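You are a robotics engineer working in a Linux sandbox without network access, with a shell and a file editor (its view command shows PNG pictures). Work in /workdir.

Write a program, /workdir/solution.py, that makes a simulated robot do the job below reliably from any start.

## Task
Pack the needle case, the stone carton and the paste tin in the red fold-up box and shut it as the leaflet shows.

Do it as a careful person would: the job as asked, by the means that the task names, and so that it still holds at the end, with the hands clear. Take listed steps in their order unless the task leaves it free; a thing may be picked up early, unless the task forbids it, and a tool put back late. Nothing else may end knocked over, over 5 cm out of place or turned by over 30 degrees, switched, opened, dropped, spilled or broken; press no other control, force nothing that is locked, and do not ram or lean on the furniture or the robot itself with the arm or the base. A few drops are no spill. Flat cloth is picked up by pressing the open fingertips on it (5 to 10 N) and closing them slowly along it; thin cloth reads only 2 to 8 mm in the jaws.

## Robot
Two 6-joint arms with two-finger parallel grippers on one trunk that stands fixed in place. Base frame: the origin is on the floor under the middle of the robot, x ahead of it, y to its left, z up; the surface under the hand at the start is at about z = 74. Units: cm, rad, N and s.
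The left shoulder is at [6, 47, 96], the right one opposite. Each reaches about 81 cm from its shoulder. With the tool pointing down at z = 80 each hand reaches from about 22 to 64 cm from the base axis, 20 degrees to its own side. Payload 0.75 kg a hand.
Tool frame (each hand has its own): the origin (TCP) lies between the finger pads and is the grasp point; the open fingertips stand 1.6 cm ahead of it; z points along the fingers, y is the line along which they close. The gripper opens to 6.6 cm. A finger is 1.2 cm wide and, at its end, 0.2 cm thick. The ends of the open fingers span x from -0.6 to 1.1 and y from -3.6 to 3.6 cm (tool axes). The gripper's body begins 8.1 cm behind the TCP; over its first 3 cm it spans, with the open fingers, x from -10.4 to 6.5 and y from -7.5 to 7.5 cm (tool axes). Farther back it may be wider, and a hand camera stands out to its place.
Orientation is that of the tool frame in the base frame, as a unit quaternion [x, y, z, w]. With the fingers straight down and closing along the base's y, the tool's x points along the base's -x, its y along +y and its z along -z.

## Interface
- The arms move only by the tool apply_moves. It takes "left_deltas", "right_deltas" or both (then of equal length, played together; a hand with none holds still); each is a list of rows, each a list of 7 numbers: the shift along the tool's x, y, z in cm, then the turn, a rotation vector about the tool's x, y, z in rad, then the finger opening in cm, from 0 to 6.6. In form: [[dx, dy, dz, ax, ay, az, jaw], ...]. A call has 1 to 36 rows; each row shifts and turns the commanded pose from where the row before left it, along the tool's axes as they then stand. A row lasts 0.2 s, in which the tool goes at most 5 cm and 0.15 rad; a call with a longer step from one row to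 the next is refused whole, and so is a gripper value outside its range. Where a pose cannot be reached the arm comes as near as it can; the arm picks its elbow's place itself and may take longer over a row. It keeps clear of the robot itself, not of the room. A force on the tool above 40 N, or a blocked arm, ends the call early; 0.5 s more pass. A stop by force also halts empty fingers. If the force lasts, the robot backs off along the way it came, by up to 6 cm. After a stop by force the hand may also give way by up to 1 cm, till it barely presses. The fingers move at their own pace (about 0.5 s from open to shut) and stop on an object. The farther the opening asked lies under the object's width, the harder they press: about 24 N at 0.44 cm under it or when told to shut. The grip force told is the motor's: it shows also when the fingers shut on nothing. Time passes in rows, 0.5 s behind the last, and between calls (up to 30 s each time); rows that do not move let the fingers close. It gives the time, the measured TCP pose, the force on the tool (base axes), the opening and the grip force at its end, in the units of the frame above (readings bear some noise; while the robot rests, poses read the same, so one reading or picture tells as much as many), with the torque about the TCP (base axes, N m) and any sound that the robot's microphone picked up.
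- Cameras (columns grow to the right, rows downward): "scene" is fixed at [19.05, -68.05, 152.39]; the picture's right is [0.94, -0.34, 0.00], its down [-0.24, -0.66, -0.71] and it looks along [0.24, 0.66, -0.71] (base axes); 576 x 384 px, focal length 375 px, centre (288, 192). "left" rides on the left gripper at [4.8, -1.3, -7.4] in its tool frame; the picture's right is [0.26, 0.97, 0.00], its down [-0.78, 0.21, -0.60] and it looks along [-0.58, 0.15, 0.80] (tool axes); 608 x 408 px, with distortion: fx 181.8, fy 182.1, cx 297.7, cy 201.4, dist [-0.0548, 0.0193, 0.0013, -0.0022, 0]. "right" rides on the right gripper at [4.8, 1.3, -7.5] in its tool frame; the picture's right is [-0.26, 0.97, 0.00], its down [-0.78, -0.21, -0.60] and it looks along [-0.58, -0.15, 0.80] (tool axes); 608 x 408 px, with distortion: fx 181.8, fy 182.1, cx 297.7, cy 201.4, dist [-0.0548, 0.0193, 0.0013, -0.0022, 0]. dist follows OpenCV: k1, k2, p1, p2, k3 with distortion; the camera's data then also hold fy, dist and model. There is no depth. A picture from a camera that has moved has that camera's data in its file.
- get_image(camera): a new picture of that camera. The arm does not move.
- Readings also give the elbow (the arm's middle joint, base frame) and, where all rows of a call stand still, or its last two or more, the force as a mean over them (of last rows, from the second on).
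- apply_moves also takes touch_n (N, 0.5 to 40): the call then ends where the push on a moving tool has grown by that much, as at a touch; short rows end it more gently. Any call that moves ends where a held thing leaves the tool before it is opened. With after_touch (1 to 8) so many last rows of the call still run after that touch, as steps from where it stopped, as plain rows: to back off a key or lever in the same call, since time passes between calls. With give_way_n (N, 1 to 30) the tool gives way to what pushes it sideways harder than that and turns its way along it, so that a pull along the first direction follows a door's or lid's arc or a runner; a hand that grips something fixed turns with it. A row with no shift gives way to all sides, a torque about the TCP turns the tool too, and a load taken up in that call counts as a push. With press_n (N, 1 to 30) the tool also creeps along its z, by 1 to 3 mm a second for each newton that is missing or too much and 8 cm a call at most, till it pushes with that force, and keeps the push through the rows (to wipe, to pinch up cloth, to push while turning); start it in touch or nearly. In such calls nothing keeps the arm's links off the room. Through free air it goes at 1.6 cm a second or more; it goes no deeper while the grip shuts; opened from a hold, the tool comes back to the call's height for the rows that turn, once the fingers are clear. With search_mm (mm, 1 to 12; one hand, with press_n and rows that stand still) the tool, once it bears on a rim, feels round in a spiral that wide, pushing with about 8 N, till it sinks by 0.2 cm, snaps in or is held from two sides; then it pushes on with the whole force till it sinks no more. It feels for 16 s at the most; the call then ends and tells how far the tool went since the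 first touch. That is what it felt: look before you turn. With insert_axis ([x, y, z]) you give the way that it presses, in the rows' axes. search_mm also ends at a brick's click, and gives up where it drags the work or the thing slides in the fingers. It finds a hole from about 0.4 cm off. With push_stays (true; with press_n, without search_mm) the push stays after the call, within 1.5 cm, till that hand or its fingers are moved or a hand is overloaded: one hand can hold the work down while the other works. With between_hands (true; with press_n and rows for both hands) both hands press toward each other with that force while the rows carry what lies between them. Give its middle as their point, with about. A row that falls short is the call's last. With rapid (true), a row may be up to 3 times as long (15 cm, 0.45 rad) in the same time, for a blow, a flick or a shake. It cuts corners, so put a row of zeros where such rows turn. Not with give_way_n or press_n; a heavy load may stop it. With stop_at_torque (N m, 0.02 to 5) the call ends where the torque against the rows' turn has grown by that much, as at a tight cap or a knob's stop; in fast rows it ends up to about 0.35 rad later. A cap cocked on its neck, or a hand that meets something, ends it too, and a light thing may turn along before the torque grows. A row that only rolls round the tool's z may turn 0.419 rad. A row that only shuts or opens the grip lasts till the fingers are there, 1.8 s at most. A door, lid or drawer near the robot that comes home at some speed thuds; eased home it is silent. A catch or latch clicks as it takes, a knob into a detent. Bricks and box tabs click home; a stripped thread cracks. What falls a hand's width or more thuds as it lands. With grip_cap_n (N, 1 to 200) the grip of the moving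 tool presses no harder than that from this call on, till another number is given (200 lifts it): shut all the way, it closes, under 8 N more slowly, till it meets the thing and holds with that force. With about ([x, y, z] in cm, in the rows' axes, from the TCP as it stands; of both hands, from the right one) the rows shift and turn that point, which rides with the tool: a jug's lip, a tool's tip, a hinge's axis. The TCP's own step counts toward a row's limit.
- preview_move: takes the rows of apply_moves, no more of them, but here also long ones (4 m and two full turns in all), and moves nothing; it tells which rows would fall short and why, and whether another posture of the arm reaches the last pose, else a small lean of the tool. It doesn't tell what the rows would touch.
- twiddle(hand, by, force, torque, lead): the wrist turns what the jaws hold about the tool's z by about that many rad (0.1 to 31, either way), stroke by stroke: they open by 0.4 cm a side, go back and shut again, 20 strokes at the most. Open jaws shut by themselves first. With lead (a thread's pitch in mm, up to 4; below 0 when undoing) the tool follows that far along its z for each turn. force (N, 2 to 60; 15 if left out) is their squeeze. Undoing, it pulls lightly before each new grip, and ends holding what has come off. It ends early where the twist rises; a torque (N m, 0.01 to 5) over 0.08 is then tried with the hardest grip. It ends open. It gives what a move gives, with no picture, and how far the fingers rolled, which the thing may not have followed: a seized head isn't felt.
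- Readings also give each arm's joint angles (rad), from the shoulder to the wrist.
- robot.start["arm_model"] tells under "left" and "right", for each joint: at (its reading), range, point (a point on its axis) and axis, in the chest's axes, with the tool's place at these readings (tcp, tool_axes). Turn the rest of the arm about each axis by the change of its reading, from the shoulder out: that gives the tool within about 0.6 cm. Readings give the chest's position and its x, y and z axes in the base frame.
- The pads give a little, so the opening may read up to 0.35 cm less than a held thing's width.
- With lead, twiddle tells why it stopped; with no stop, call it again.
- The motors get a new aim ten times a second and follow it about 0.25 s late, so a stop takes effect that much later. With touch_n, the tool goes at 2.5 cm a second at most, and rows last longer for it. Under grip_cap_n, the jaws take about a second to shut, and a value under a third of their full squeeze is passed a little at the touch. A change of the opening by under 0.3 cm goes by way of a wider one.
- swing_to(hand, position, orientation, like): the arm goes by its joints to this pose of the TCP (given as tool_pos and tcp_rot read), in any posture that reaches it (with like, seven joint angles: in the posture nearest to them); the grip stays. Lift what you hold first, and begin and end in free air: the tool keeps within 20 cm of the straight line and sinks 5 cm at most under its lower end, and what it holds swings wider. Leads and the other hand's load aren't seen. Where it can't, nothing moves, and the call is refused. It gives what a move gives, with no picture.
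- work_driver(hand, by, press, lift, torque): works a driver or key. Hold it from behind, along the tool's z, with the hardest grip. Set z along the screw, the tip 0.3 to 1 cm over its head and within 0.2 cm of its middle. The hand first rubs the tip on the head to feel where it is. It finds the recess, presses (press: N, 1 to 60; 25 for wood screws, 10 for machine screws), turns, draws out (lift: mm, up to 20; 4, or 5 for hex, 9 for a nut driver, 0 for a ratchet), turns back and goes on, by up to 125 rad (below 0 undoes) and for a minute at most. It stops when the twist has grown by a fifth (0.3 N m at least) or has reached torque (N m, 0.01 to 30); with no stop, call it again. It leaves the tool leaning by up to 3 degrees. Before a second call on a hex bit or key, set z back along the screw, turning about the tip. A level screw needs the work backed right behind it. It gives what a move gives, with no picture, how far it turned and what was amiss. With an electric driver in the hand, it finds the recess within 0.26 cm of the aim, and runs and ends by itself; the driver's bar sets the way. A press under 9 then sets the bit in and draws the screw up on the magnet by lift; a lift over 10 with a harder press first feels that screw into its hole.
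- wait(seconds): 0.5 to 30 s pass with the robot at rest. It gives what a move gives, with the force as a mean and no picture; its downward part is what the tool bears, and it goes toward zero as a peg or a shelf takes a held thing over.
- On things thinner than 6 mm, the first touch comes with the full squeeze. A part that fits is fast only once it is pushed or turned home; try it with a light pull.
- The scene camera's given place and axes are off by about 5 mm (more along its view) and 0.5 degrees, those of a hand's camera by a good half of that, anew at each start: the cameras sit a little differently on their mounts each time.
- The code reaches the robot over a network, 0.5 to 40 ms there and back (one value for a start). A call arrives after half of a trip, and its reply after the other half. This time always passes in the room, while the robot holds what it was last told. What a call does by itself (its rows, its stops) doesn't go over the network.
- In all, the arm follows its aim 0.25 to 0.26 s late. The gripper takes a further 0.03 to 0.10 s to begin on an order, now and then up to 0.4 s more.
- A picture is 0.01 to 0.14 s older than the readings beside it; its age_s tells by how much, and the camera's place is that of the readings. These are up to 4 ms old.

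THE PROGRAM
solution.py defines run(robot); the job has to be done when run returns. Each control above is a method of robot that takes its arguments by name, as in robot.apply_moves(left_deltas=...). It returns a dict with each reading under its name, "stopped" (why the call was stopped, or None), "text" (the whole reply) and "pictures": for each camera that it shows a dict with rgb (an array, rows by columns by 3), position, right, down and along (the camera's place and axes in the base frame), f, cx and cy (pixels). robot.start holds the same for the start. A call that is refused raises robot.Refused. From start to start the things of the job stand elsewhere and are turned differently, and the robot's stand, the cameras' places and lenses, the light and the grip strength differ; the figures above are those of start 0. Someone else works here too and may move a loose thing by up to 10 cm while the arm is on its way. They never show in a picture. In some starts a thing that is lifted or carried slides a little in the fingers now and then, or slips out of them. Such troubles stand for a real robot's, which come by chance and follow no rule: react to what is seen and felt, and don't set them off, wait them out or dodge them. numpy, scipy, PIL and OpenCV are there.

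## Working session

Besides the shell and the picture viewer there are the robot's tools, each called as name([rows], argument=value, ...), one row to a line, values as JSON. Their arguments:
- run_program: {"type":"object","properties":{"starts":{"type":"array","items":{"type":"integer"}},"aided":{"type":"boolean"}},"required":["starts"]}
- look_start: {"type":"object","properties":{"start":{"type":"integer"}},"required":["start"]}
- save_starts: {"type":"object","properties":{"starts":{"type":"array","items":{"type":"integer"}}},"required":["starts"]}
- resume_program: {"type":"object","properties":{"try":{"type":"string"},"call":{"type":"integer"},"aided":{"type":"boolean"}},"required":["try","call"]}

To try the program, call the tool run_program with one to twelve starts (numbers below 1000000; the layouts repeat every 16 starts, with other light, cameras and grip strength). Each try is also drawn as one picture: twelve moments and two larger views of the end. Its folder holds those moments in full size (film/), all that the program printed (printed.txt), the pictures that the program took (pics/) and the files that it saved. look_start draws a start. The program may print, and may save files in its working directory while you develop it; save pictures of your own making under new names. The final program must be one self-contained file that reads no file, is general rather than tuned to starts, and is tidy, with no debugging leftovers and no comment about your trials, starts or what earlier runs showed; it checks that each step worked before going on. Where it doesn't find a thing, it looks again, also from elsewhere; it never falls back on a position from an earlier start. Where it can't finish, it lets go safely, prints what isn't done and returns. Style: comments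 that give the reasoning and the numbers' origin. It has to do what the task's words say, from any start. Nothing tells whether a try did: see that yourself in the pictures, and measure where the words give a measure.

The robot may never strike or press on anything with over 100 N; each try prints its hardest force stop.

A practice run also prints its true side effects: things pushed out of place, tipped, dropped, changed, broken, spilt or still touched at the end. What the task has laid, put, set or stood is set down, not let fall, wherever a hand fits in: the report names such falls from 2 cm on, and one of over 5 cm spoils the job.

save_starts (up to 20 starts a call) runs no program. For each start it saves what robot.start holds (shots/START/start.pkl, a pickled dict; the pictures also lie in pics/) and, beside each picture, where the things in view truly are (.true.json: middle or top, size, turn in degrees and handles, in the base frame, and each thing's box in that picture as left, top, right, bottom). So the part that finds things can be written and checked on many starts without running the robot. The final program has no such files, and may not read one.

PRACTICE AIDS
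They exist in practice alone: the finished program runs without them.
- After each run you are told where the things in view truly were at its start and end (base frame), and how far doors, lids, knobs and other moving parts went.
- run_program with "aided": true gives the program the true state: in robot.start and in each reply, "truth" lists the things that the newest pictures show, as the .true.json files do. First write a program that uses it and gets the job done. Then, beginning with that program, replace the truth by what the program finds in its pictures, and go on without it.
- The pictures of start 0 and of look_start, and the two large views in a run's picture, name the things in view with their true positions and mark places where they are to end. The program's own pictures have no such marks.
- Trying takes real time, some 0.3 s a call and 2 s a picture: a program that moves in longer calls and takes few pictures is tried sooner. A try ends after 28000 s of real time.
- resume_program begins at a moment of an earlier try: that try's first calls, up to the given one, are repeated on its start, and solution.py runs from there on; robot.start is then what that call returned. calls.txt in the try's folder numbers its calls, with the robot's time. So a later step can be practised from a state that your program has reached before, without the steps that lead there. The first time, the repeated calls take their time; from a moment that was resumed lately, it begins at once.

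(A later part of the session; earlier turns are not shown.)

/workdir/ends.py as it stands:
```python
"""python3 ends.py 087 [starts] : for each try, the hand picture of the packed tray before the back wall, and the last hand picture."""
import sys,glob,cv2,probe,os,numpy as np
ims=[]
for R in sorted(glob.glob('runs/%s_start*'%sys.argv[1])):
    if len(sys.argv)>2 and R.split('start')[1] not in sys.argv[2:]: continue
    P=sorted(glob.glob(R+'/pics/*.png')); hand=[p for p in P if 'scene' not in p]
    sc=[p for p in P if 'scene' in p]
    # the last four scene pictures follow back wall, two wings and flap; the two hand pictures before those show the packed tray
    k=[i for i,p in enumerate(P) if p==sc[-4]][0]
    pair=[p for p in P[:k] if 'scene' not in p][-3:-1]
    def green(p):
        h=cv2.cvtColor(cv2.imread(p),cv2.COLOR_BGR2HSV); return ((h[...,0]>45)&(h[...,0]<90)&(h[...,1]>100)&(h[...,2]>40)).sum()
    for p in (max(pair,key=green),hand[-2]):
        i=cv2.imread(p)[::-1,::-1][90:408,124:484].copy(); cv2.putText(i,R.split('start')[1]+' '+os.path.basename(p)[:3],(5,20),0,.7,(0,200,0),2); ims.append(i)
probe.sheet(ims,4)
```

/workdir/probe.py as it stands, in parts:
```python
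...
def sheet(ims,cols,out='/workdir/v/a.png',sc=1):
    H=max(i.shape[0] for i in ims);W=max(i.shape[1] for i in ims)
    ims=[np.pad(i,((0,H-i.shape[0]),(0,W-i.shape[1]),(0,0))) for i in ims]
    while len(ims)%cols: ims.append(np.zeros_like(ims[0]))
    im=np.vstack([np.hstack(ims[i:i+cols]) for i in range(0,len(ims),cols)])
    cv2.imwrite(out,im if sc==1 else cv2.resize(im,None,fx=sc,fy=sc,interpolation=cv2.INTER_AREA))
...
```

run_program(starts=[228,230,231,233,234,235,236,239])

```text
start 228: the program ran to its end; ended at 936 s after 404 calls; force stops 0; side effects: none; picture: runs/096_start228/film.png
truly, at the start (base frame, cm): needle case middle [50.1, 46.7, 74.9], turned 2.0 degrees; red fold-up box inside top [42.5, 5.2, 74.3], turned 146.0 degrees; stone carton middle [42.6, -25.7, 75.0], turned -170.0 degrees; paste tin middle [31.7, 26.8, 75.0], turned -32.0 degrees; red fold-up box middle [42.6, 5.3, 74.1], turned 146.0 degrees; red fold-up box right front ear middle [39.3, 21.1, 74.1], turned to -0.0 degrees (shut 90.0, open 0.0); red fold-up box right side middle [33.0, 11.8, 74.1], turned to 0.0 degrees (shut 90.0, open 0.0); red fold-up box right back ear middle [26.9, 2.7, 74.1], turned to 0.0 degrees (shut 90.0, open 0.0); red fold-up box back wall middle [36.4, -3.8, 74.1], turned to -0.0 degrees (shut 90.0, open 0.0); red fold-up box wall top middle [50.3, 16.8, 74.1], turned to -0.0 degrees (shut 90.0, open 0.0); red fold-up box front wall middle [48.8, 14.5, 74.1], turned to -0.0 degrees (shut 90.0, open 0.0); red fold-up box inner wall middle [51.8, 19.0, 74.1], turned to 0.0 degrees (shut 90.0, open 0.0); red fold-up box right lid wing middle [21.6, -6.9, 74.1], turned to 0.0 degrees (shut 90.0, open 0.0); red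 fold-up box lid middle [30.5, -12.6, 74.1], turned to 0.0 degrees (shut 90.0, open 0.0); red fold-up box left back ear middle [46.0, -10.3, 74.1], turned to 0.0 degrees (shut 90.0, open 0.0); red fold-up box lid flap middle [24.8, -20.9, 74.1], turned to 0.0 degrees (shut 90.0, open 0.0)
truly, at the end (base frame, cm): red fold-up box wall top middle [39.4, 13.0, 79.0], turned to 86.2 degrees (shut 90.0, open 0.0); red fold-up box front wall middle [39.4, 13.3, 76.6], turned to 89.4 degrees (shut 90.0, open 0.0); red fold-up box inner wall middle [39.4, 12.6, 76.6], turned to 92.9 degrees (shut 90.0, open 0.0); red fold-up box lid middle [39.2, 4.0, 78.6], turned to 94.5 degrees (shut 90.0, open 0.0); red fold-up box right side middle [30.0, 4.8, 76.6], turned to 89.6 degrees (shut 90.0, open 0.0); red fold-up box right lid wing middle [30.5, 4.4, 76.8], turned to 89.1 degrees (shut 90.0, open 0.0); red fold-up box back wall middle [39.0, -4.1, 76.6], turned to 87.8 degrees (shut 90.0, open 0.0); red fold-up box left side middle [48.4, 4.5, 76.6], turned to 89.6 degrees (shut 90.0, open 0.0)
truly, parts that move: red fold-up box right front ear turns from 90 (shut) to 0 (open) degrees: -0 at the start, -57.3 to 133.6 on the way, 89.6 at the end; red fold-up box right side turns from 90 (shut) to 0 (open) degrees: 0 at the start, -0.1 to 154.4 on the way, 89.6 at the end; red fold-up box right back ear turns from 90 (shut) to 0 (open) degrees: 0 at the start, -57.3 to 156.1 on the way, 89.9 at the end; red fold-up box back wall turns from 90 (shut) to 0 (open) degrees: -0 at the start, -0.6 to 90.6 on the way, 87.8 at the end; red fold-up box wall top turns from 90 (shut) to 0 (open) degrees: -0 at the start, -0 to 89.8 on the way, 86.2 at the end; red fold-up box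 front wall turns from 90 (shut) to 0 (open) degrees: -0 at the start, -3.8 to 90.6 on the way, 89.4 at the end; red fold-up box inner wall turns from 90 (shut) to 0 (open) degrees: 0 at the start, 0 to 124 on the way, 92.9 at the end; red fold-up box right lid wing turns from 90 (shut) to 0 (open) degrees: 0 at the start, -0.2 to 150.4 on the way, 89.1 at the end
Trying again: the box does not look as it should
The three things are packed and the box is shut.

start 230: the program ran to its end; ended at 894 s after 389 calls; force stops 0; side effects: none; picture: runs/096_start230/film.png
truly, at the start (base frame, cm): needle case middle [48.3, 40.8, 74.9], turned -31.0 degrees; red fold-up box inside top [43.1, 3.5, 74.3], turned -168.0 degrees; stone carton middle [46.3, -38.0, 75.0], turned 141.0 degrees; paste tin middle [36.6, 36.3, 75.0], turned -40.0 degrees; red fold-up box middle [43.1, 3.7, 74.1], turned -168.0 degrees; red fold-up box right back ear middle [34.0, -9.4, 74.1], turned to 0.0 degrees (shut 90.0, open 0.0); red fold-up box right side middle [31.8, 1.4, 74.1], turned to 0.0 degrees (shut 90.0, open 0.0); red fold-up box back wall middle [45.3, -7.2, 74.1], turned to -0.0 degrees (shut 90.0, open 0.0); red fold-up box right lid wing middle [37.2, -19.9, 74.1], turned to 0.0 degrees (shut 90.0, open 0.0); red fold-up box lid middle [47.5, -17.5, 74.1], turned to 0.0 degrees (shut 90.0, open 0.0); red fold-up box right front ear middle [29.5, 12.4, 74.1], turned to -0.0 degrees (shut 90.0, open 0.0); red fold-up box inner wall middle [39.8, 19.9, 74.1], turned to 0.0 degrees (shut 90.0, open 0.0); red fold-up box wall top middle [40.3, 17.2, 74.1], turned to -0.0 degrees (shut 90.0, open 0.0); red fold-up box front wall middle [40.9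, 14.5, 74.1], turned to -0.0 degrees (shut 90.0, open 0.0); red fold-up box left back ear middle [56.6, -4.8, 74.1], turned to 0.0 degrees (shut 90.0, open 0.0); red fold-up box lid flap middle [49.5, -27.4, 74.1], turned to 0.0 degrees (shut 90.0, open 0.0)
truly, at the end (base frame, cm): red fold-up box wall top middle [39.9, 12.3, 79.0], turned to 85.8 degrees (shut 90.0, open 0.0); red fold-up box front wall middle [39.9, 12.6, 76.6], turned to 89.4 degrees (shut 90.0, open 0.0); red fold-up box inner wall middle [39.9, 11.9, 76.6], turned to 93.3 degrees (shut 90.0, open 0.0); red fold-up box lid middle [39.5, 3.3, 78.6], turned to 94.7 degrees (shut 90.0, open 0.0); red fold-up box back wall middle [39.2, -4.8, 76.6], turned to 87.6 degrees (shut 90.0, open 0.0); red fold-up box right side middle [30.4, 4.3, 76.6], turned to 89.6 degrees (shut 90.0, open 0.0); red fold-up box right lid wing middle [30.8, 3.8, 76.8], turned to 89.5 degrees (shut 90.0, open 0.0); red fold-up box left side middle [48.7, 3.6, 76.6], turned to 89.6 degrees (shut 90.0, open 0.0)
truly, parts that move: red fold-up box right back ear turns from 90 (shut) to 0 (open) degrees: 0 at the start, -63.2 to 157.7 on the way, 89.6 at the end; red fold-up box right side turns from 90 (shut) to 0 (open) degrees: 0 at the start, -0.1 to 156.2 on the way, 89.6 at the end; red fold-up box back wall turns from 90 (shut) to 0 (open) degrees: -0 at the start, -1.7 to 90.6 on the way, 87.6 at the end; red fold-up box right lid wing turns from 90 (shut) to 0 (open) degrees: 0 at the start, -0.2 to 150.5 on the way, 89.5 at the end; red fold-up box lid turns from 90 (shut) to 0 (open) degrees: 0 at the start, -4.8 to 94.7 on the way, 94.7 at the end; red fold-up box right front ear turns from 90 (shut)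 to 0 (open) degrees: -0 at the start, -63.3 to 131.4 on the way, 89.6 at the end; red fold-up box inner wall turns from 90 (shut) to 0 (open) degrees: 0 at the start, 0 to 127.1 on the way, 93.3 at the end; red fold-up box wall top turns from 90 (shut) to 0 (open) degrees: -0 at the start, -0 to 89.5 on the way, 85.8 at the end
The three things are packed and the box is shut.

start 231: the program ran to its end; ended at 862 s after 359 calls; force stops 0; side effects: none; picture: runs/096_start231/film.png
truly, at the start (base frame, cm): needle case middle [55.7, 36.1, 74.9], turned 55.0 degrees; red fold-up box inside top [42.3, 5.7, 74.3], turned -167.0 degrees; stone carton middle [49.1, -45.3, 75.0], turned 44.0 degrees; paste tin middle [41.7, 33.9, 75.0], turned -173.0 degrees; red fold-up box middle [42.2, 5.9, 74.1], turned -167.0 degrees; red fold-up box right back ear middle [33.3, -7.4, 74.1], turned to 0.0 degrees (shut 90.0, open 0.0); red fold-up box right lid wing middle [36.7, -17.8, 74.1], turned to 0.0 degrees (shut 90.0, open 0.0); red fold-up box back wall middle [44.6, -4.9, 74.1], turned to -0.0 degrees (shut 90.0, open 0.0); red fold-up box lid middle [46.9, -15.2, 74.1], turned to 0.0 degrees (shut 90.0, open 0.0); red fold-up box right side middle [30.9, 3.4, 74.1], turned to 0.0 degrees (shut 90.0, open 0.0); red fold-up box inner wall middle [38.6, 22.0, 74.1], turned to 0.0 degrees (shut 90.0, open 0.0); red fold-up box wall top middle [39.2, 19.4, 74.1], turned to -0.0 degrees (shut 90.0, open 0.0); red fold-up box lid flap middle [49.1, -25.1, 74.1], turned to 0.0 degrees (shut 90.0, open 0.0); red fold-up box front wall middle [39.8, 16.7, 74.1], turned to -0.0 degrees (shut 90.0, open 0.0); red fold-up box left front ear middle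 [51.1, 19.4, 74.1], turned to -0.0 degrees (shut 90.0, open 0.0); red fold-up box left lid wing middle [57.3, -13.2, 74.1], turned to 0.0 degrees (shut 90.0, open 0.0)
truly, at the end (base frame, cm): red fold-up box wall top middle [38.9, 12.8, 79.0], turned to 87.1 degrees (shut 90.0, open 0.0); red fold-up box front wall middle [38.9, 13.2, 76.6], turned to 89.4 degrees (shut 90.0, open 0.0); red fold-up box inner wall middle [38.9, 12.4, 76.6], turned to 92.0 degrees (shut 90.0, open 0.0); red fold-up box lid flap middle [38.9, 12.0, 76.5], turned to 85.5 degrees (shut 90.0, open 0.0); red fold-up box lid middle [39.0, 3.8, 78.7], turned to 94.2 degrees (shut 90.0, open 0.0); red fold-up box back wall middle [39.1, -4.3, 76.6], turned to 87.5 degrees (shut 90.0, open 0.0); red fold-up box right side middle [29.8, 4.3, 76.6], turned to 89.6 degrees (shut 90.0, open 0.0); red fold-up box right lid wing middle [30.3, 3.9, 76.8], turned to 89.3 degrees (shut 90.0, open 0.0); red fold-up box left side middle [48.2, 4.6, 76.6], turned to 89.6 degrees (shut 90.0, open 0.0)
truly, parts that move: red fold-up box right back ear turns from 90 (shut) to 0 (open) degrees: 0 at the start, -61.6 to 156.2 on the way, 89.4 at the end; red fold-up box right lid wing turns from 90 (shut) to 0 (open) degrees: 0 at the start, 0 to 150.6 on the way, 89.3 at the end; red fold-up box back wall turns from 90 (shut) to 0 (open) degrees: -0 at the start, -1.7 to 90.6 on the way, 87.5 at the end; red fold-up box lid turns from 90 (shut) to 0 (open) degrees: 0 at the start, -5.3 to 94.4 on the way, 94.2 at the end; red fold-up box right side turns from 90 (shut) to 0 (open) degrees: 0 at the start, -0.1 to 155.6 on the way, 89.6 at the end; red fold-up box inner wall turns from 90 (shut) to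 0 (open) degrees: 0 at the start, 0 to 122.9 on the way, 92 at the end; red fold-up box wall top turns from 90 (shut) to 0 (open) degrees: -0 at the start, -0.1 to 90.3 on the way, 87.1 at the end; red fold-up box lid flap turns from 90 (shut) to 0 (open) degrees: 0 at the start, -28.2 to 117.4 on the way, 85.5 at the end
The three things are packed and the box is shut.

start 233: the program ran to its end; ended at 825 s after 327 calls; force stops 0; side effects: none; picture: runs/096_start233/film.png
truly, at the start (base frame, cm): needle case middle [55.4, 38.8, 74.9], turned 116.0 degrees; red fold-up box inside top [44.0, 9.5, 74.3], turned -180.0 degrees; stone carton middle [51.8, -41.3, 75.0], turned 166.0 degrees; paste tin middle [37.2, 41.7, 75.0], turned -68.0 degrees; red fold-up box middle [44.0, 9.6, 74.1], turned -180.0 degrees; red fold-up box inner wall middle [44.0, 26.1, 74.1], turned to 0.0 degrees (shut 90.0, open 0.0); red fold-up box wall top middle [44.0, 23.5, 74.1], turned to -0.0 degrees (shut 90.0, open 0.0); red fold-up box front wall middle [44.0, 20.7, 74.1], turned to -0.0 degrees (shut 90.0, open 0.0); red fold-up box right front ear middle [32.4, 20.9, 74.1], turned to -0.0 degrees (shut 90.0, open 0.0); red fold-up box left front ear middle [55.5, 20.9, 74.1], turned to -0.0 degrees (shut 90.0, open 0.0); red fold-up box right back ear middle [32.5, -1.4, 74.1], turned to 0.0 degrees (shut 90.0, open 0.0); red fold-up box right lid wing middle [33.5, -12.3, 74.1], turned to 0.0 degrees (shut 90.0, open 0.0); red fold-up box right side middle [32.4, 9.6, 74.1], turned to 0.0 degrees (shut 90.0, open 0.0); red fold-up box back wall middle [44.0, -1.4, 74.1], turned to -0.0 degrees (shut 90.0, open 0.0); red fold-up box left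 side middle [55.6, 9.7, 74.1], turned to 0.0 degrees (shut 90.0, open 0.0); red fold-up box lid middle [44.0, -12.0, 74.1], turned to 0.0 degrees (shut 90.0, open 0.0)
truly, at the end (base frame, cm): red fold-up box wall top middle [39.2, 12.1, 79.0], turned to 85.8 degrees (shut 90.0, open 0.0); red fold-up box front wall middle [39.2, 12.4, 76.6], turned to 89.4 degrees (shut 90.0, open 0.0); red fold-up box inner wall middle [39.1, 11.7, 76.6], turned to 93.3 degrees (shut 90.0, open 0.0); red fold-up box lid flap middle [39.1, 11.3, 76.4], turned to 85.4 degrees (shut 90.0, open 0.0); red fold-up box lid middle [38.6, 3.1, 78.7], turned to 94.3 degrees (shut 90.0, open 0.0); red fold-up box back wall middle [38.2, -5.0, 76.6], turned to 87.6 degrees (shut 90.0, open 0.0); red fold-up box right side middle [29.5, 4.3, 76.6], turned to 89.6 degrees (shut 90.0, open 0.0); red fold-up box right lid wing middle [29.9, 3.8, 76.8], turned to 89.0 degrees (shut 90.0, open 0.0); red fold-up box left side middle [47.8, 3.2, 76.6], turned to 89.6 degrees (shut 90.0, open 0.0)
truly, parts that move: red fold-up box inner wall turns from 90 (shut) to 0 (open) degrees: 0 at the start, 0 to 120.8 on the way, 93.3 at the end; red fold-up box wall top turns from 90 (shut) to 0 (open) degrees: -0 at the start, -0 to 89.9 on the way, 85.8 at the end; red fold-up box front wall turns from 90 (shut) to 0 (open) degrees: -0 at the start, -6.9 to 90.5 on the way, 89.4 at the end; red fold-up box right front ear turns from 90 (shut) to 0 (open) degrees: -0 at the start, -65.4 to 133.6 on the way, 89.7 at the end; red fold-up box left front ear turns from 90 (shut) to 0 (open) degrees: -0 at the start, -31.7 to 133.7 on the way, 89.7 at the end; red fold-up box right back ear turns from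 90 (shut) to 0 (open) degrees: 0 at the start, -65.3 to 156.7 on the way, 89.7 at the end; red fold-up box right lid wing turns from 90 (shut) to 0 (open) degrees: 0 at the start, -0.2 to 149.9 on the way, 89 at the end; red fold-up box right side turns from 90 (shut) to 0 (open) degrees: 0 at the start, -0.1 to 156.8 on the way, 89.6 at the end
The three things are packed and the box is shut.

start 234: the program ran to its end; ended at 885 s after 376 calls; force stops 0; side effects: none; picture: runs/096_start234/film.png
truly, at the start (base frame, cm): needle case middle [59.2, 33.6, 74.9], turned 170.0 degrees; red fold-up box inside top [36.5, 4.6, 74.3], turned 159.0 degrees; stone carton middle [47.3, -48.0, 75.0], turned -102.0 degrees; paste tin middle [29.7, 32.2, 75.0], turned 23.0 degrees; red fold-up box middle [36.6, 4.8, 74.1], turned 159.0 degrees; red fold-up box back wall middle [32.6, -5.6, 74.1], turned to -0.0 degrees (shut 90.0, open 0.0); red fold-up box left back ear middle [43.4, -9.6, 74.1], turned to 0.0 degrees (shut 90.0, open 0.0); red fold-up box lid middle [28.9, -15.4, 74.1], turned to 0.0 degrees (shut 90.0, open 0.0); red fold-up box left lid wing middle [38.6, -19.5, 74.1], turned to 0.0 degrees (shut 90.0, open 0.0); red fold-up box right back ear middle [21.9, -1.4, 74.1], turned to 0.0 degrees (shut 90.0, open 0.0); red fold-up box left side middle [47.4, 0.7, 74.1], turned to 0.0 degrees (shut 90.0, open 0.0); red fold-up box right lid wing middle [18.9, -12.0, 74.1], turned to 0.0 degrees (shut 90.0, open 0.0); red fold-up box right side middle [25.8, 8.9, 74.1], turned to 0.0 degrees (shut 90.0, open 0.0); red fold-up box right front ear middle [29.8, 19.4, 74.1], turned to -0.0 degrees (shut 90.0, open 0.0); red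 fold-up box lid flap middle [25.3, -24.9, 74.1], turned to 0.0 degrees (shut 90.0, open 0.0); red fold-up box front wall middle [40.5, 15.1, 74.1], turned to -0.0 degrees (shut 90.0, open 0.0)
truly, at the end (base frame, cm): red fold-up box wall top middle [38.8, 12.4, 79.0], turned to 88.2 degrees (shut 90.0, open 0.0); red fold-up box front wall middle [38.8, 12.7, 76.6], turned to 89.4 degrees (shut 90.0, open 0.0); red fold-up box lid flap middle [38.8, 11.6, 76.4], turned to 85.5 degrees (shut 90.0, open 0.0); red fold-up box back wall middle [39.0, -4.7, 76.6], turned to 87.7 degrees (shut 90.0, open 0.0); red fold-up box lid middle [38.9, 3.3, 78.7], turned to 94.3 degrees (shut 90.0, open 0.0); red fold-up box right side middle [29.7, 3.9, 76.6], turned to 89.6 degrees (shut 90.0, open 0.0); red fold-up box right lid wing middle [30.1, 3.5, 76.8], turned to 89.4 degrees (shut 90.0, open 0.0); red fold-up box left side middle [48.0, 4.1, 76.6], turned to 89.6 degrees (shut 90.0, open 0.0)
truly, parts that move: red fold-up box back wall turns from 90 (shut) to 0 (open) degrees: -0 at the start, -1.7 to 90.6 on the way, 87.7 at the end; red fold-up box left back ear turns from 90 (shut) to 0 (open) degrees: 0 at the start, -38.2 to 158 on the way, 89.8 at the end; red fold-up box lid turns from 90 (shut) to 0 (open) degrees: 0 at the start, -4.2 to 94.3 on the way, 94.3 at the end; red fold-up box left lid wing turns from 90 (shut) to 0 (open) degrees: 0 at the start, -0.1 to 150.1 on the way, 89.1 at the end; red fold-up box right back ear turns from 90 (shut) to 0 (open) degrees: 0 at the start, -57.6 to 155.7 on the way, 89.7 at the end; red fold-up box left side turns from 90 (shut) to 0 (open) degrees: 0 at the start, 0 to 149.3 on the way, 89.6 at the end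; red fold-up box right lid wing turns from 90 (shut) to 0 (open) degrees: 0 at the start, 0 to 150.6 on the way, 89.4 at the end; red fold-up box right side turns from 90 (shut) to 0 (open) degrees: 0 at the start, -0.1 to 154.5 on the way, 89.6 at the end
The three things are packed and the box is shut.

start 235: the program ran to its end; ended at 873 s after 365 calls; force stops 0; side effects: none; picture: runs/096_start235/film.png
truly, at the start (base frame, cm): needle case middle [55.8, 33.4, 74.9], turned 68.0 degrees; red fold-up box inside top [37.1, 11.5, 74.3], turned 142.0 degrees; stone carton middle [44.6, -34.3, 75.0], turned -47.0 degrees; paste tin middle [35.0, 42.8, 75.0], turned 132.0 degrees; red fold-up box middle [37.2, 11.6, 74.1], turned 142.0 degrees; red fold-up box right front ear middle [35.1, 27.6, 74.1], turned to -0.0 degrees (shut 90.0, open 0.0); red fold-up box inner wall middle [47.4, 24.6, 74.1], turned to -0.0 degrees (shut 90.0, open 0.0); red fold-up box wall top middle [45.7, 22.5, 74.1], turned to -0.0 degrees (shut 90.0, open 0.0); red fold-up box front wall middle [44.0, 20.3, 74.1], turned to -0.0 degrees (shut 90.0, open 0.0); red fold-up box back wall middle [30.3, 2.9, 74.1], turned to -0.0 degrees (shut 90.0, open 0.0); red fold-up box lid middle [23.8, -5.4, 74.1], turned to -0.0 degrees (shut 90.0, open 0.0); red fold-up box left back ear middle [39.4, -4.2, 74.1], turned to 0.0 degrees (shut 90.0, open 0.0); red fold-up box right back ear middle [21.3, 10.1, 74.1], turned to 0.0 degrees (shut 90.0, open 0.0); red fold-up box left lid wing middle [31.9, -12.2, 74.1], turned to 0.0 degrees (shut 90.0, open 0.0); red fold-up box right lid wing middle [15.3, 0.9, 74.1], turned to 0.0 degrees (shut 90.0, open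 0.0); red fold-up box right side middle [28.1, 18.8, 74.1], turned to 0.0 degrees (shut 90.0, open 0.0)
truly, at the end (base frame, cm): red fold-up box middle [38.1, 3.2, 74.1], turned 178.0 degrees; red fold-up box wall top middle [38.4, 11.5, 79.0], turned to 84.3 degrees (shut 90.0, open 0.0); red fold-up box front wall middle [38.4, 11.8, 76.6], turned to 89.4 degrees (shut 90.0, open 0.0); red fold-up box inner wall middle [38.4, 11.1, 76.7], turned to 94.8 degrees (shut 90.0, open 0.0); red fold-up box lid flap middle [38.4, 10.7, 76.5], turned to 85.8 degrees (shut 90.0, open 0.0); red fold-up box back wall middle [37.8, -5.6, 76.6], turned to 87.6 degrees (shut 90.0, open 0.0); red fold-up box lid middle [38.1, 2.5, 78.7], turned to 94.0 degrees (shut 90.0, open 0.0); red fold-up box right side middle [28.9, 3.5, 76.6], turned to 89.5 degrees (shut 90.0, open 0.0); red fold-up box right lid wing middle [29.4, 3.0, 76.9], turned to 89.6 degrees (shut 90.0, open 0.0); red fold-up box left side middle [47.3, 2.8, 76.6], turned to 89.5 degrees (shut 90.0, open 0.0)
truly, parts that move: red fold-up box right front ear turns from 90 (shut) to 0 (open) degrees: -0 at the start, -70.1 to 132.9 on the way, 89.6 at the end; red fold-up box inner wall turns from 90 (shut) to 0 (open) degrees: -0 at the start, -0 to 127.2 on the way, 94.8 at the end; red fold-up box wall top turns from 90 (shut) to 0 (open) degrees: -0 at the start, -0 to 88.9 on the way, 84.3 at the end; red fold-up box front wall turns from 90 (shut) to 0 (open) degrees: -0 at the start, -9.5 to 90.6 on the way, 89.4 at the end; red fold-up box back wall turns from 90 (shut) to 0 (open) degrees: -0 at the start, -1.7 to 90.6 on the way, 87.6 at the end; red fold-up box lid turns from 90 (shut) to 0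 (open) degrees: -0 at the start, -2.9 to 94 on the way, 94 at the end; red fold-up box left back ear turns from 90 (shut) to 0 (open) degrees: 0 at the start, -39.7 to 156.7 on the way, 89.7 at the end; red fold-up box right back ear turns from 90 (shut) to 0 (open) degrees: 0 at the start, -70.1 to 157.7 on the way, 89.6 at the end
The three things are packed and the box is shut.

start 236: the program ran to its end; ended at 872 s after 386 calls; force stops 0; side effects: none; picture: runs/096_start236/film.png
truly, at the start (base frame, cm): needle case middle [34.1, 28.9, 74.9], turned 45.0 degrees; red fold-up box inside top [45.2, 3.3, 74.3], turned -170.0 degrees; stone carton middle [39.7, -43.8, 75.0], turned -6.0 degrees; paste tin middle [36.2, 40.5, 75.0], turned -141.0 degrees; red fold-up box middle [45.2, 3.4, 74.1], turned -170.0 degrees; red fold-up box inner wall middle [42.4, 19.7, 74.1], turned to 0.0 degrees (shut 90.0, open 0.0); red fold-up box wall top middle [42.9, 17.1, 74.1], turned to -0.0 degrees (shut 90.0, open 0.0); red fold-up box front wall middle [43.3, 14.4, 74.1], turned to -0.0 degrees (shut 90.0, open 0.0); red fold-up box right front ear middle [31.9, 12.6, 74.1], turned to -0.0 degrees (shut 90.0, open 0.0); red fold-up box right back ear middle [35.7, -9.4, 74.1], turned to 0.0 degrees (shut 90.0, open 0.0); red fold-up box right side middle [33.8, 1.5, 74.1], turned to 0.0 degrees (shut 90.0, open 0.0); red fold-up box left front ear middle [54.7, 16.5, 74.1], turned to -0.0 degrees (shut 90.0, open 0.0); red fold-up box right lid wing middle [38.5, -20.0, 74.1], turned to 0.0 degrees (shut 90.0, open 0.0); red fold-up box back wall middle [47.1, -7.5, 74.1], turned to -0.0 degrees (shut 90.0, open 0.0); red fold-up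 box left side middle [56.6, 5.4, 74.1], turned to 0.0 degrees (shut 90.0, open 0.0); red fold-up box lid middle [48.9, -17.9, 74.1], turned to 0.0 degrees (shut 90.0, open 0.0)
truly, at the end (base frame, cm): red fold-up box middle [38.3, 4.1, 74.1], turned -180.0 degrees; red fold-up box wall top middle [38.2, 12.5, 79.0], turned to 86.1 degrees (shut 90.0, open 0.0); red fold-up box front wall middle [38.2, 12.8, 76.6], turned to 89.4 degrees (shut 90.0, open 0.0); red fold-up box inner wall middle [38.2, 12.1, 76.6], turned to 93.0 degrees (shut 90.0, open 0.0); red fold-up box lid flap middle [38.2, 11.6, 76.5], turned to 85.7 degrees (shut 90.0, open 0.0); red fold-up box back wall middle [38.3, -4.6, 76.6], turned to 87.5 degrees (shut 90.0, open 0.0); red fold-up box lid middle [38.3, 3.4, 78.7], turned to 94.0 degrees (shut 90.0, open 0.0); red fold-up box right side middle [29.1, 4.1, 76.6], turned to 89.5 degrees (shut 90.0, open 0.0); red fold-up box right lid wing middle [29.6, 3.6, 76.9], turned to 89.3 degrees (shut 90.0, open 0.0); red fold-up box left side middle [47.4, 4.2, 76.6], turned to 89.5 degrees (shut 90.0, open 0.0)
truly, parts that move: red fold-up box inner wall turns from 90 (shut) to 0 (open) degrees: 0 at the start, 0 to 122.5 on the way, 93 at the end; red fold-up box wall top turns from 90 (shut) to 0 (open) degrees: -0 at the start, -0 to 89.5 on the way, 86.1 at the end; red fold-up box front wall turns from 90 (shut) to 0 (open) degrees: -0 at the start, -8.7 to 90.6 on the way, 89.4 at the end; red fold-up box right front ear turns from 90 (shut) to 0 (open) degrees: -0 at the start, -35.2 to 131.6 on the way, 89.6 at the end; red fold-up box right back ear turns from 90 (shut) to 0 (open) degrees: 0 at the start, -35.2 to 157.8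 on the way, 89.6 at the end; red fold-up box right side turns from 90 (shut) to 0 (open) degrees: 0 at the start, 0 to 148.4 on the way, 89.5 at the end; red fold-up box left front ear turns from 90 (shut) to 0 (open) degrees: -0 at the start, -34 to 133.7 on the way, 89.6 at the end; red fold-up box right lid wing turns from 90 (shut) to 0 (open) degrees: 0 at the start, 0 to 150.8 on the way, 89.3 at the end
The three things are packed and the box is shut.

start 239: the program ran to its end; ended at 850 s after 354 calls; force stops 0; side effects: none; picture: runs/096_start239/film.png
truly, at the start (base frame, cm): needle case middle [65.9, 39.5, 74.9], turned 152.0 degrees; red fold-up box inside top [38.4, 12.2, 74.3], turned -170.0 degrees; stone carton middle [59.2, -35.2, 75.0], turned -102.0 degrees; paste tin middle [40.3, 40.8, 75.0], turned -91.0 degrees; red fold-up box middle [38.4, 12.4, 74.1], turned -170.0 degrees; red fold-up box right back ear middle [28.9, -0.4, 74.1], turned to 0.0 degrees (shut 90.0, open 0.0); red fold-up box inner wall middle [35.5, 28.7, 74.1], turned to 0.0 degrees (shut 90.0, open 0.0); red fold-up box right lid wing middle [31.8, -11.0, 74.1], turned to 0.0 degrees (shut 90.0, open 0.0); red fold-up box wall top middle [36.0, 26.0, 74.1], turned to -0.0 degrees (shut 90.0, open 0.0); red fold-up box back wall middle [40.3, 1.5, 74.1], turned to -0.0 degrees (shut 90.0, open 0.0); red fold-up box front wall middle [36.5, 23.3, 74.1], turned to -0.0 degrees (shut 90.0, open 0.0); red fold-up box right side middle [27.0, 10.4, 74.1], turned to 0.0 degrees (shut 90.0, open 0.0); red fold-up box lid middle [42.1, -8.9, 74.1], turned to 0.0 degrees (shut 90.0, open 0.0); red fold-up box left front ear middle [47.8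, 25.5, 74.1], turned to -0.0 degrees (shut 90.0, open 0.0); red fold-up box right front ear middle [25.1, 21.5, 74.1], turned to -0.0 degrees (shut 90.0, open 0.0); red fold-up box lid flap middle [43.8, -18.8, 74.1], turned to 0.0 degrees (shut 90.0, open 0.0)
truly, at the end (base frame, cm): red fold-up box wall top middle [38.9, 12.5, 79.0], turned to 84.7 degrees (shut 90.0, open 0.0); red fold-up box front wall middle [38.9, 12.8, 76.6], turned to 89.4 degrees (shut 90.0, open 0.0); red fold-up box inner wall middle [38.9, 12.1, 76.7], turned to 94.4 degrees (shut 90.0, open 0.0); red fold-up box lid flap middle [38.9, 11.6, 76.5], turned to 85.5 degrees (shut 90.0, open 0.0); red fold-up box back wall middle [38.6, -4.6, 76.6], turned to 87.5 degrees (shut 90.0, open 0.0); red fold-up box lid middle [38.7, 3.4, 78.7], turned to 94.2 degrees (shut 90.0, open 0.0); red fold-up box right side middle [29.6, 4.3, 76.6], turned to 89.6 degrees (shut 90.0, open 0.0); red fold-up box right lid wing middle [30.0, 3.9, 76.8], turned to 88.4 degrees (shut 90.0, open 0.0); red fold-up box left side middle [47.9, 3.9, 76.6], turned to 89.6 degrees (shut 90.0, open 0.0)
truly, parts that move: red fold-up box right back ear turns from 90 (shut) to 0 (open) degrees: 0 at the start, -71.7 to 155.7 on the way, 89.4 at the end; red fold-up box inner wall turns from 90 (shut) to 0 (open) degrees: 0 at the start, 0 to 125.3 on the way, 94.4 at the end; red fold-up box right lid wing turns from 90 (shut) to 0 (open) degrees: 0 at the start, -0.6 to 148.9 on the way, 88.4 at the end; red fold-up box wall top turns from 90 (shut) to 0 (open) degrees: -0 at the start, -0 to 88.8 on the way, 84.7 at the end; red fold-up box back wall turns from 90 (shut) to 0 (open) degrees: -0 at the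 start, -1 to 90.6 on the way, 87.5 at the end; red fold-up box front wall turns from 90 (shut) to 0 (open) degrees: -0 at the start, -6.8 to 90.6 on the way, 89.4 at the end; red fold-up box right side turns from 90 (shut) to 0 (open) degrees: 0 at the start, 0 to 158.7 on the way, 89.6 at the end; red fold-up box lid turns from 90 (shut) to 0 (open) degrees: 0 at the start, -1.8 to 94.5 on the way, 94.2 at the end
The three things are packed and the box is shut.
```

```bash
cd /workdir && cmp solution.py clean.py && echo same && wc solution.py && python3 ends.py 096 && ls runs | tail -20
```

```text
same
  2009  13881 103066 solution.py
092_start222
092_start30
093_start104
094_start104
095_start224
095_start225
095_start226
095_start227
095_start229
095_start232
095_start237
095_start238
096_start228
096_start230
096_start231
096_start233
096_start234
096_start235
096_start236
096_start239
```

View /workdir/v/a.png

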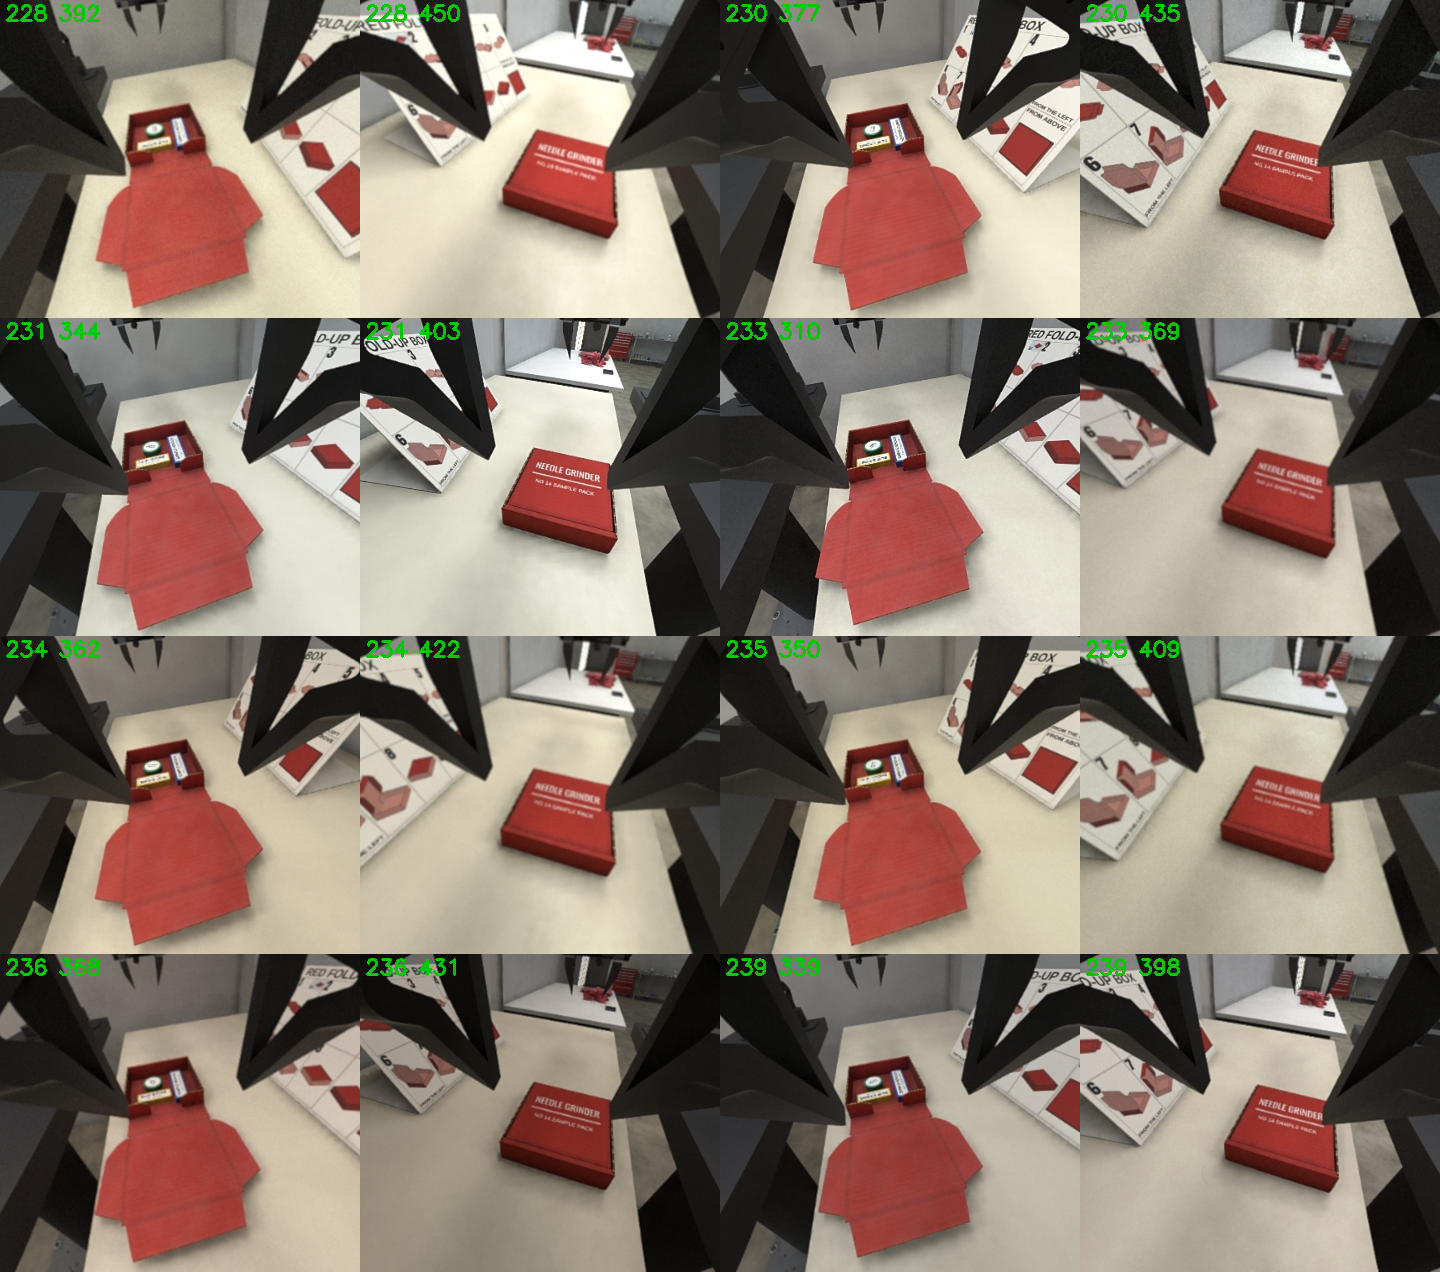

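```bash
cd /workdir && cat ends.py; cat runs/095_start238/printed.txt; echo ------; cat runs/096_start228/printed.txt; ls runs/095_start238 runs/095_start238/pics | head -200
```

```text
"""python3 ends.py 087 [starts] : for each try, the hand picture of the packed tray before the back wall, and the last hand picture."""
import sys,glob,cv2,probe,os,numpy as np
ims=[]
for R in sorted(glob.glob('runs/%s_start*'%sys.argv[1])):
    if len(sys.argv)>2 and R.split('start')[1] not in sys.argv[2:]: continue
    P=sorted(glob.glob(R+'/pics/*.png')); hand=[p for p in P if 'scene' not in p]
    sc=[p for p in P if 'scene' in p]
    # the last four scene pictures follow back wall, two wings and flap; the two hand pictures before those show the packed tray
    k=[i for i,p in enumerate(P) if p==sc[-4]][0]
    pair=[p for p in P[:k] if 'scene' not in p][-3:-1]
    def green(p):
        h=cv2.cvtColor(cv2.imread(p),cv2.COLOR_BGR2HSV); return ((h[...,0]>45)&(h[...,0]<90)&(h[...,1]>100)&(h[...,2]>40)).sum()
    for p in (max(pair,key=green),hand[-2]):
        i=cv2.imread(p)[::-1,::-1][90:408,124:484].copy(); cv2.putText(i,R.split('start')[1]+' '+os.path.basename(p)[:3],(5,20),0,.7,(0,200,0),2); ims.append(i)
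probe.sheet(ims,4)
Trying again: the paste tin is not in the jaws
The three things are packed and the box is shut.
------
Trying again: the box does not look as it should
The three things are packed and the box is shut.
runs/095_start238:
calls.txt
film
film.png
pics
printed.txt
solution.py

runs/095_start238/pics:
000_left.json
000_left.png
000_right.json
000_right.png
000_scene.json
000_scene.png
003_scene.json
003_scene.png
005_left.json
005_left.png
008_left.json
008_left.png
011_left.json
011_left.png
013_left.json
013_left.png
016_left.json
016_left.png
019_left.json
019_left.png
021_left.json
021_left.png
023_left.json
023_left.png
026_left.json
026_left.png
030_right.json
030_right.png
032_right.json
032_right.png
035_right.json
035_right.png
037_right.json
037_right.png
040_right.json
040_right.png
043_right.json
043_right.png
045_right.json
045_right.png
047_right.json
047_right.png
050_right.json
050_right.png
052_scene.json
052_scene.png
053_scene.json
053_scene.png
054_left.json
054_left.png
055_right.json
055_right.png
057_left.json
057_left.png
059_left.json
059_left.png
063_left.json
063_left.png
067_left.json
067_left.png
075_left.json
075_left.png
076_right.json
076_right.png
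091_left.json
091_left.png
092_right.json
092_right.png
100_left.json
100_left.png
101_right.json
101_right.png
115_left.json
115_left.png
116_right.json
116_right.png
124_left.json
124_left.png
125_right.json
125_right.png
137_left.json
137_left.png
138_right.json
138_right.png
145_left.json
145_left.png
146_right.json
146_right.png
158_left.json
158_left.png
159_right.json
159_right.png
167_left.json
167_left.png
168_right.json
168_right.png
173_left.json
173_left.png
174_right.json
174_right.png
177_left.json
177_left.png
181_left.json
181_left.png
187_left.json
187_left.png
194_left.json
194_left.png
195_right.json
195_right.png
198_right.json
198_right.png
202_right.json
202_right.png
213_right.json
213_right.png
224_right.json
224_right.png
225_left.json
225_left.png
232_left.json
232_left.png
233_right.json
233_right.png
235_left.json
235_left.png
236_right.json
236_right.png
256_left.json
256_left.png
257_right.json
257_right.png
264_left.json
264_left.png
265_right.json
265_right.png
273_left.json
273_left.png
296_left.json
296_left.png
297_right.json
297_right.png
312_left.json
312_left.png
313_right.json
313_right.png
315_left.json
315_left.png
317_left.json
317_left.png
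320_left.json
320_left.png
323_left.json
323_left.png
325_right.json
325_right.png
327_right.json
327_right.png
331_right.json
331_right.png
334_right.json
334_right.png
336_left.json
336_left.png
338_left.json
338_left.png
348_left.json
348_left.png
349_right.json
349_right.png
351_left.json
351_left.png
353_left.json
353_left.png
355_left.json
355_left.png
359_left.json
359_left.png
362_left.json
362_left.png
364_left.json
364_left.png
365_right.json
365_right.png
377_right.json
377_right.png
378_scene.json
378_scene.png
385_right.json
385_right.png
386_scene.json
```

```bash
cd /workdir && sed -n 325,370p runs/095_start238/calls.txt | cut -c1-220; python3 - <<'E'
import cv2,probe,os
R='runs/095_start238/pics/'
ims=[]
for n in ['334_right','336_left','338_left','348_left','349_right','351_left','353_left','355_left','359_left','362_left','364_left','365_right']:
    i=cv2.imread(R+n+'.png')[::-1,::-1].copy(); cv2.putText(i,n,(5,20),0,.7,(0,200,0),2); ims.append(i)
probe.sheet(ims,3)
E
```

```text
325 725.0 s apply_moves
326 730.3 s apply_moves
327 733.8 s wait
328 737.5 s apply_moves
329 739.5 s apply_moves
330 743.5 s apply_moves
331 743.5 s get_image
332 743.5 s get_image
333 749.3 s apply_moves
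334 752.2 s apply_moves
335 759.0 s apply_moves
336 769.5 s wait
337 774.4 s apply_moves
338 781.4 s apply_moves
339 781.4 s get_image
340 781.4 s get_image
341 790.1 s apply_moves
342 792.8 s apply_moves
343 795.8 s apply_moves
344 802.5 s apply_moves
345 813.0 s wait
346 818.2 s apply_moves
347 825.1 s apply_moves
348 825.1 s get_image
349 825.1 s get_image
350 830.0 s apply_moves
351 833.1 s apply_moves
352 838.5 s apply_moves
353 842.0 s wait
354 844.2 s apply_moves
355 846.1 s apply_moves
356 850.4 s apply_moves
357 850.4 s get_image
358 850.4 s get_image
359 855.4 s apply_moves
360 859.3 s apply_moves
361 861.3 s apply_moves
362 866.8 s apply_moves
363 867.7 s apply_moves
364 869.4 s apply_moves
365 873.0 s apply_moves
366 875.0 s apply_moves
367 877.9 s apply_moves
368 879.4 s apply_moves
369 880.5 s apply_moves
370 881.2 s apply_moves
```

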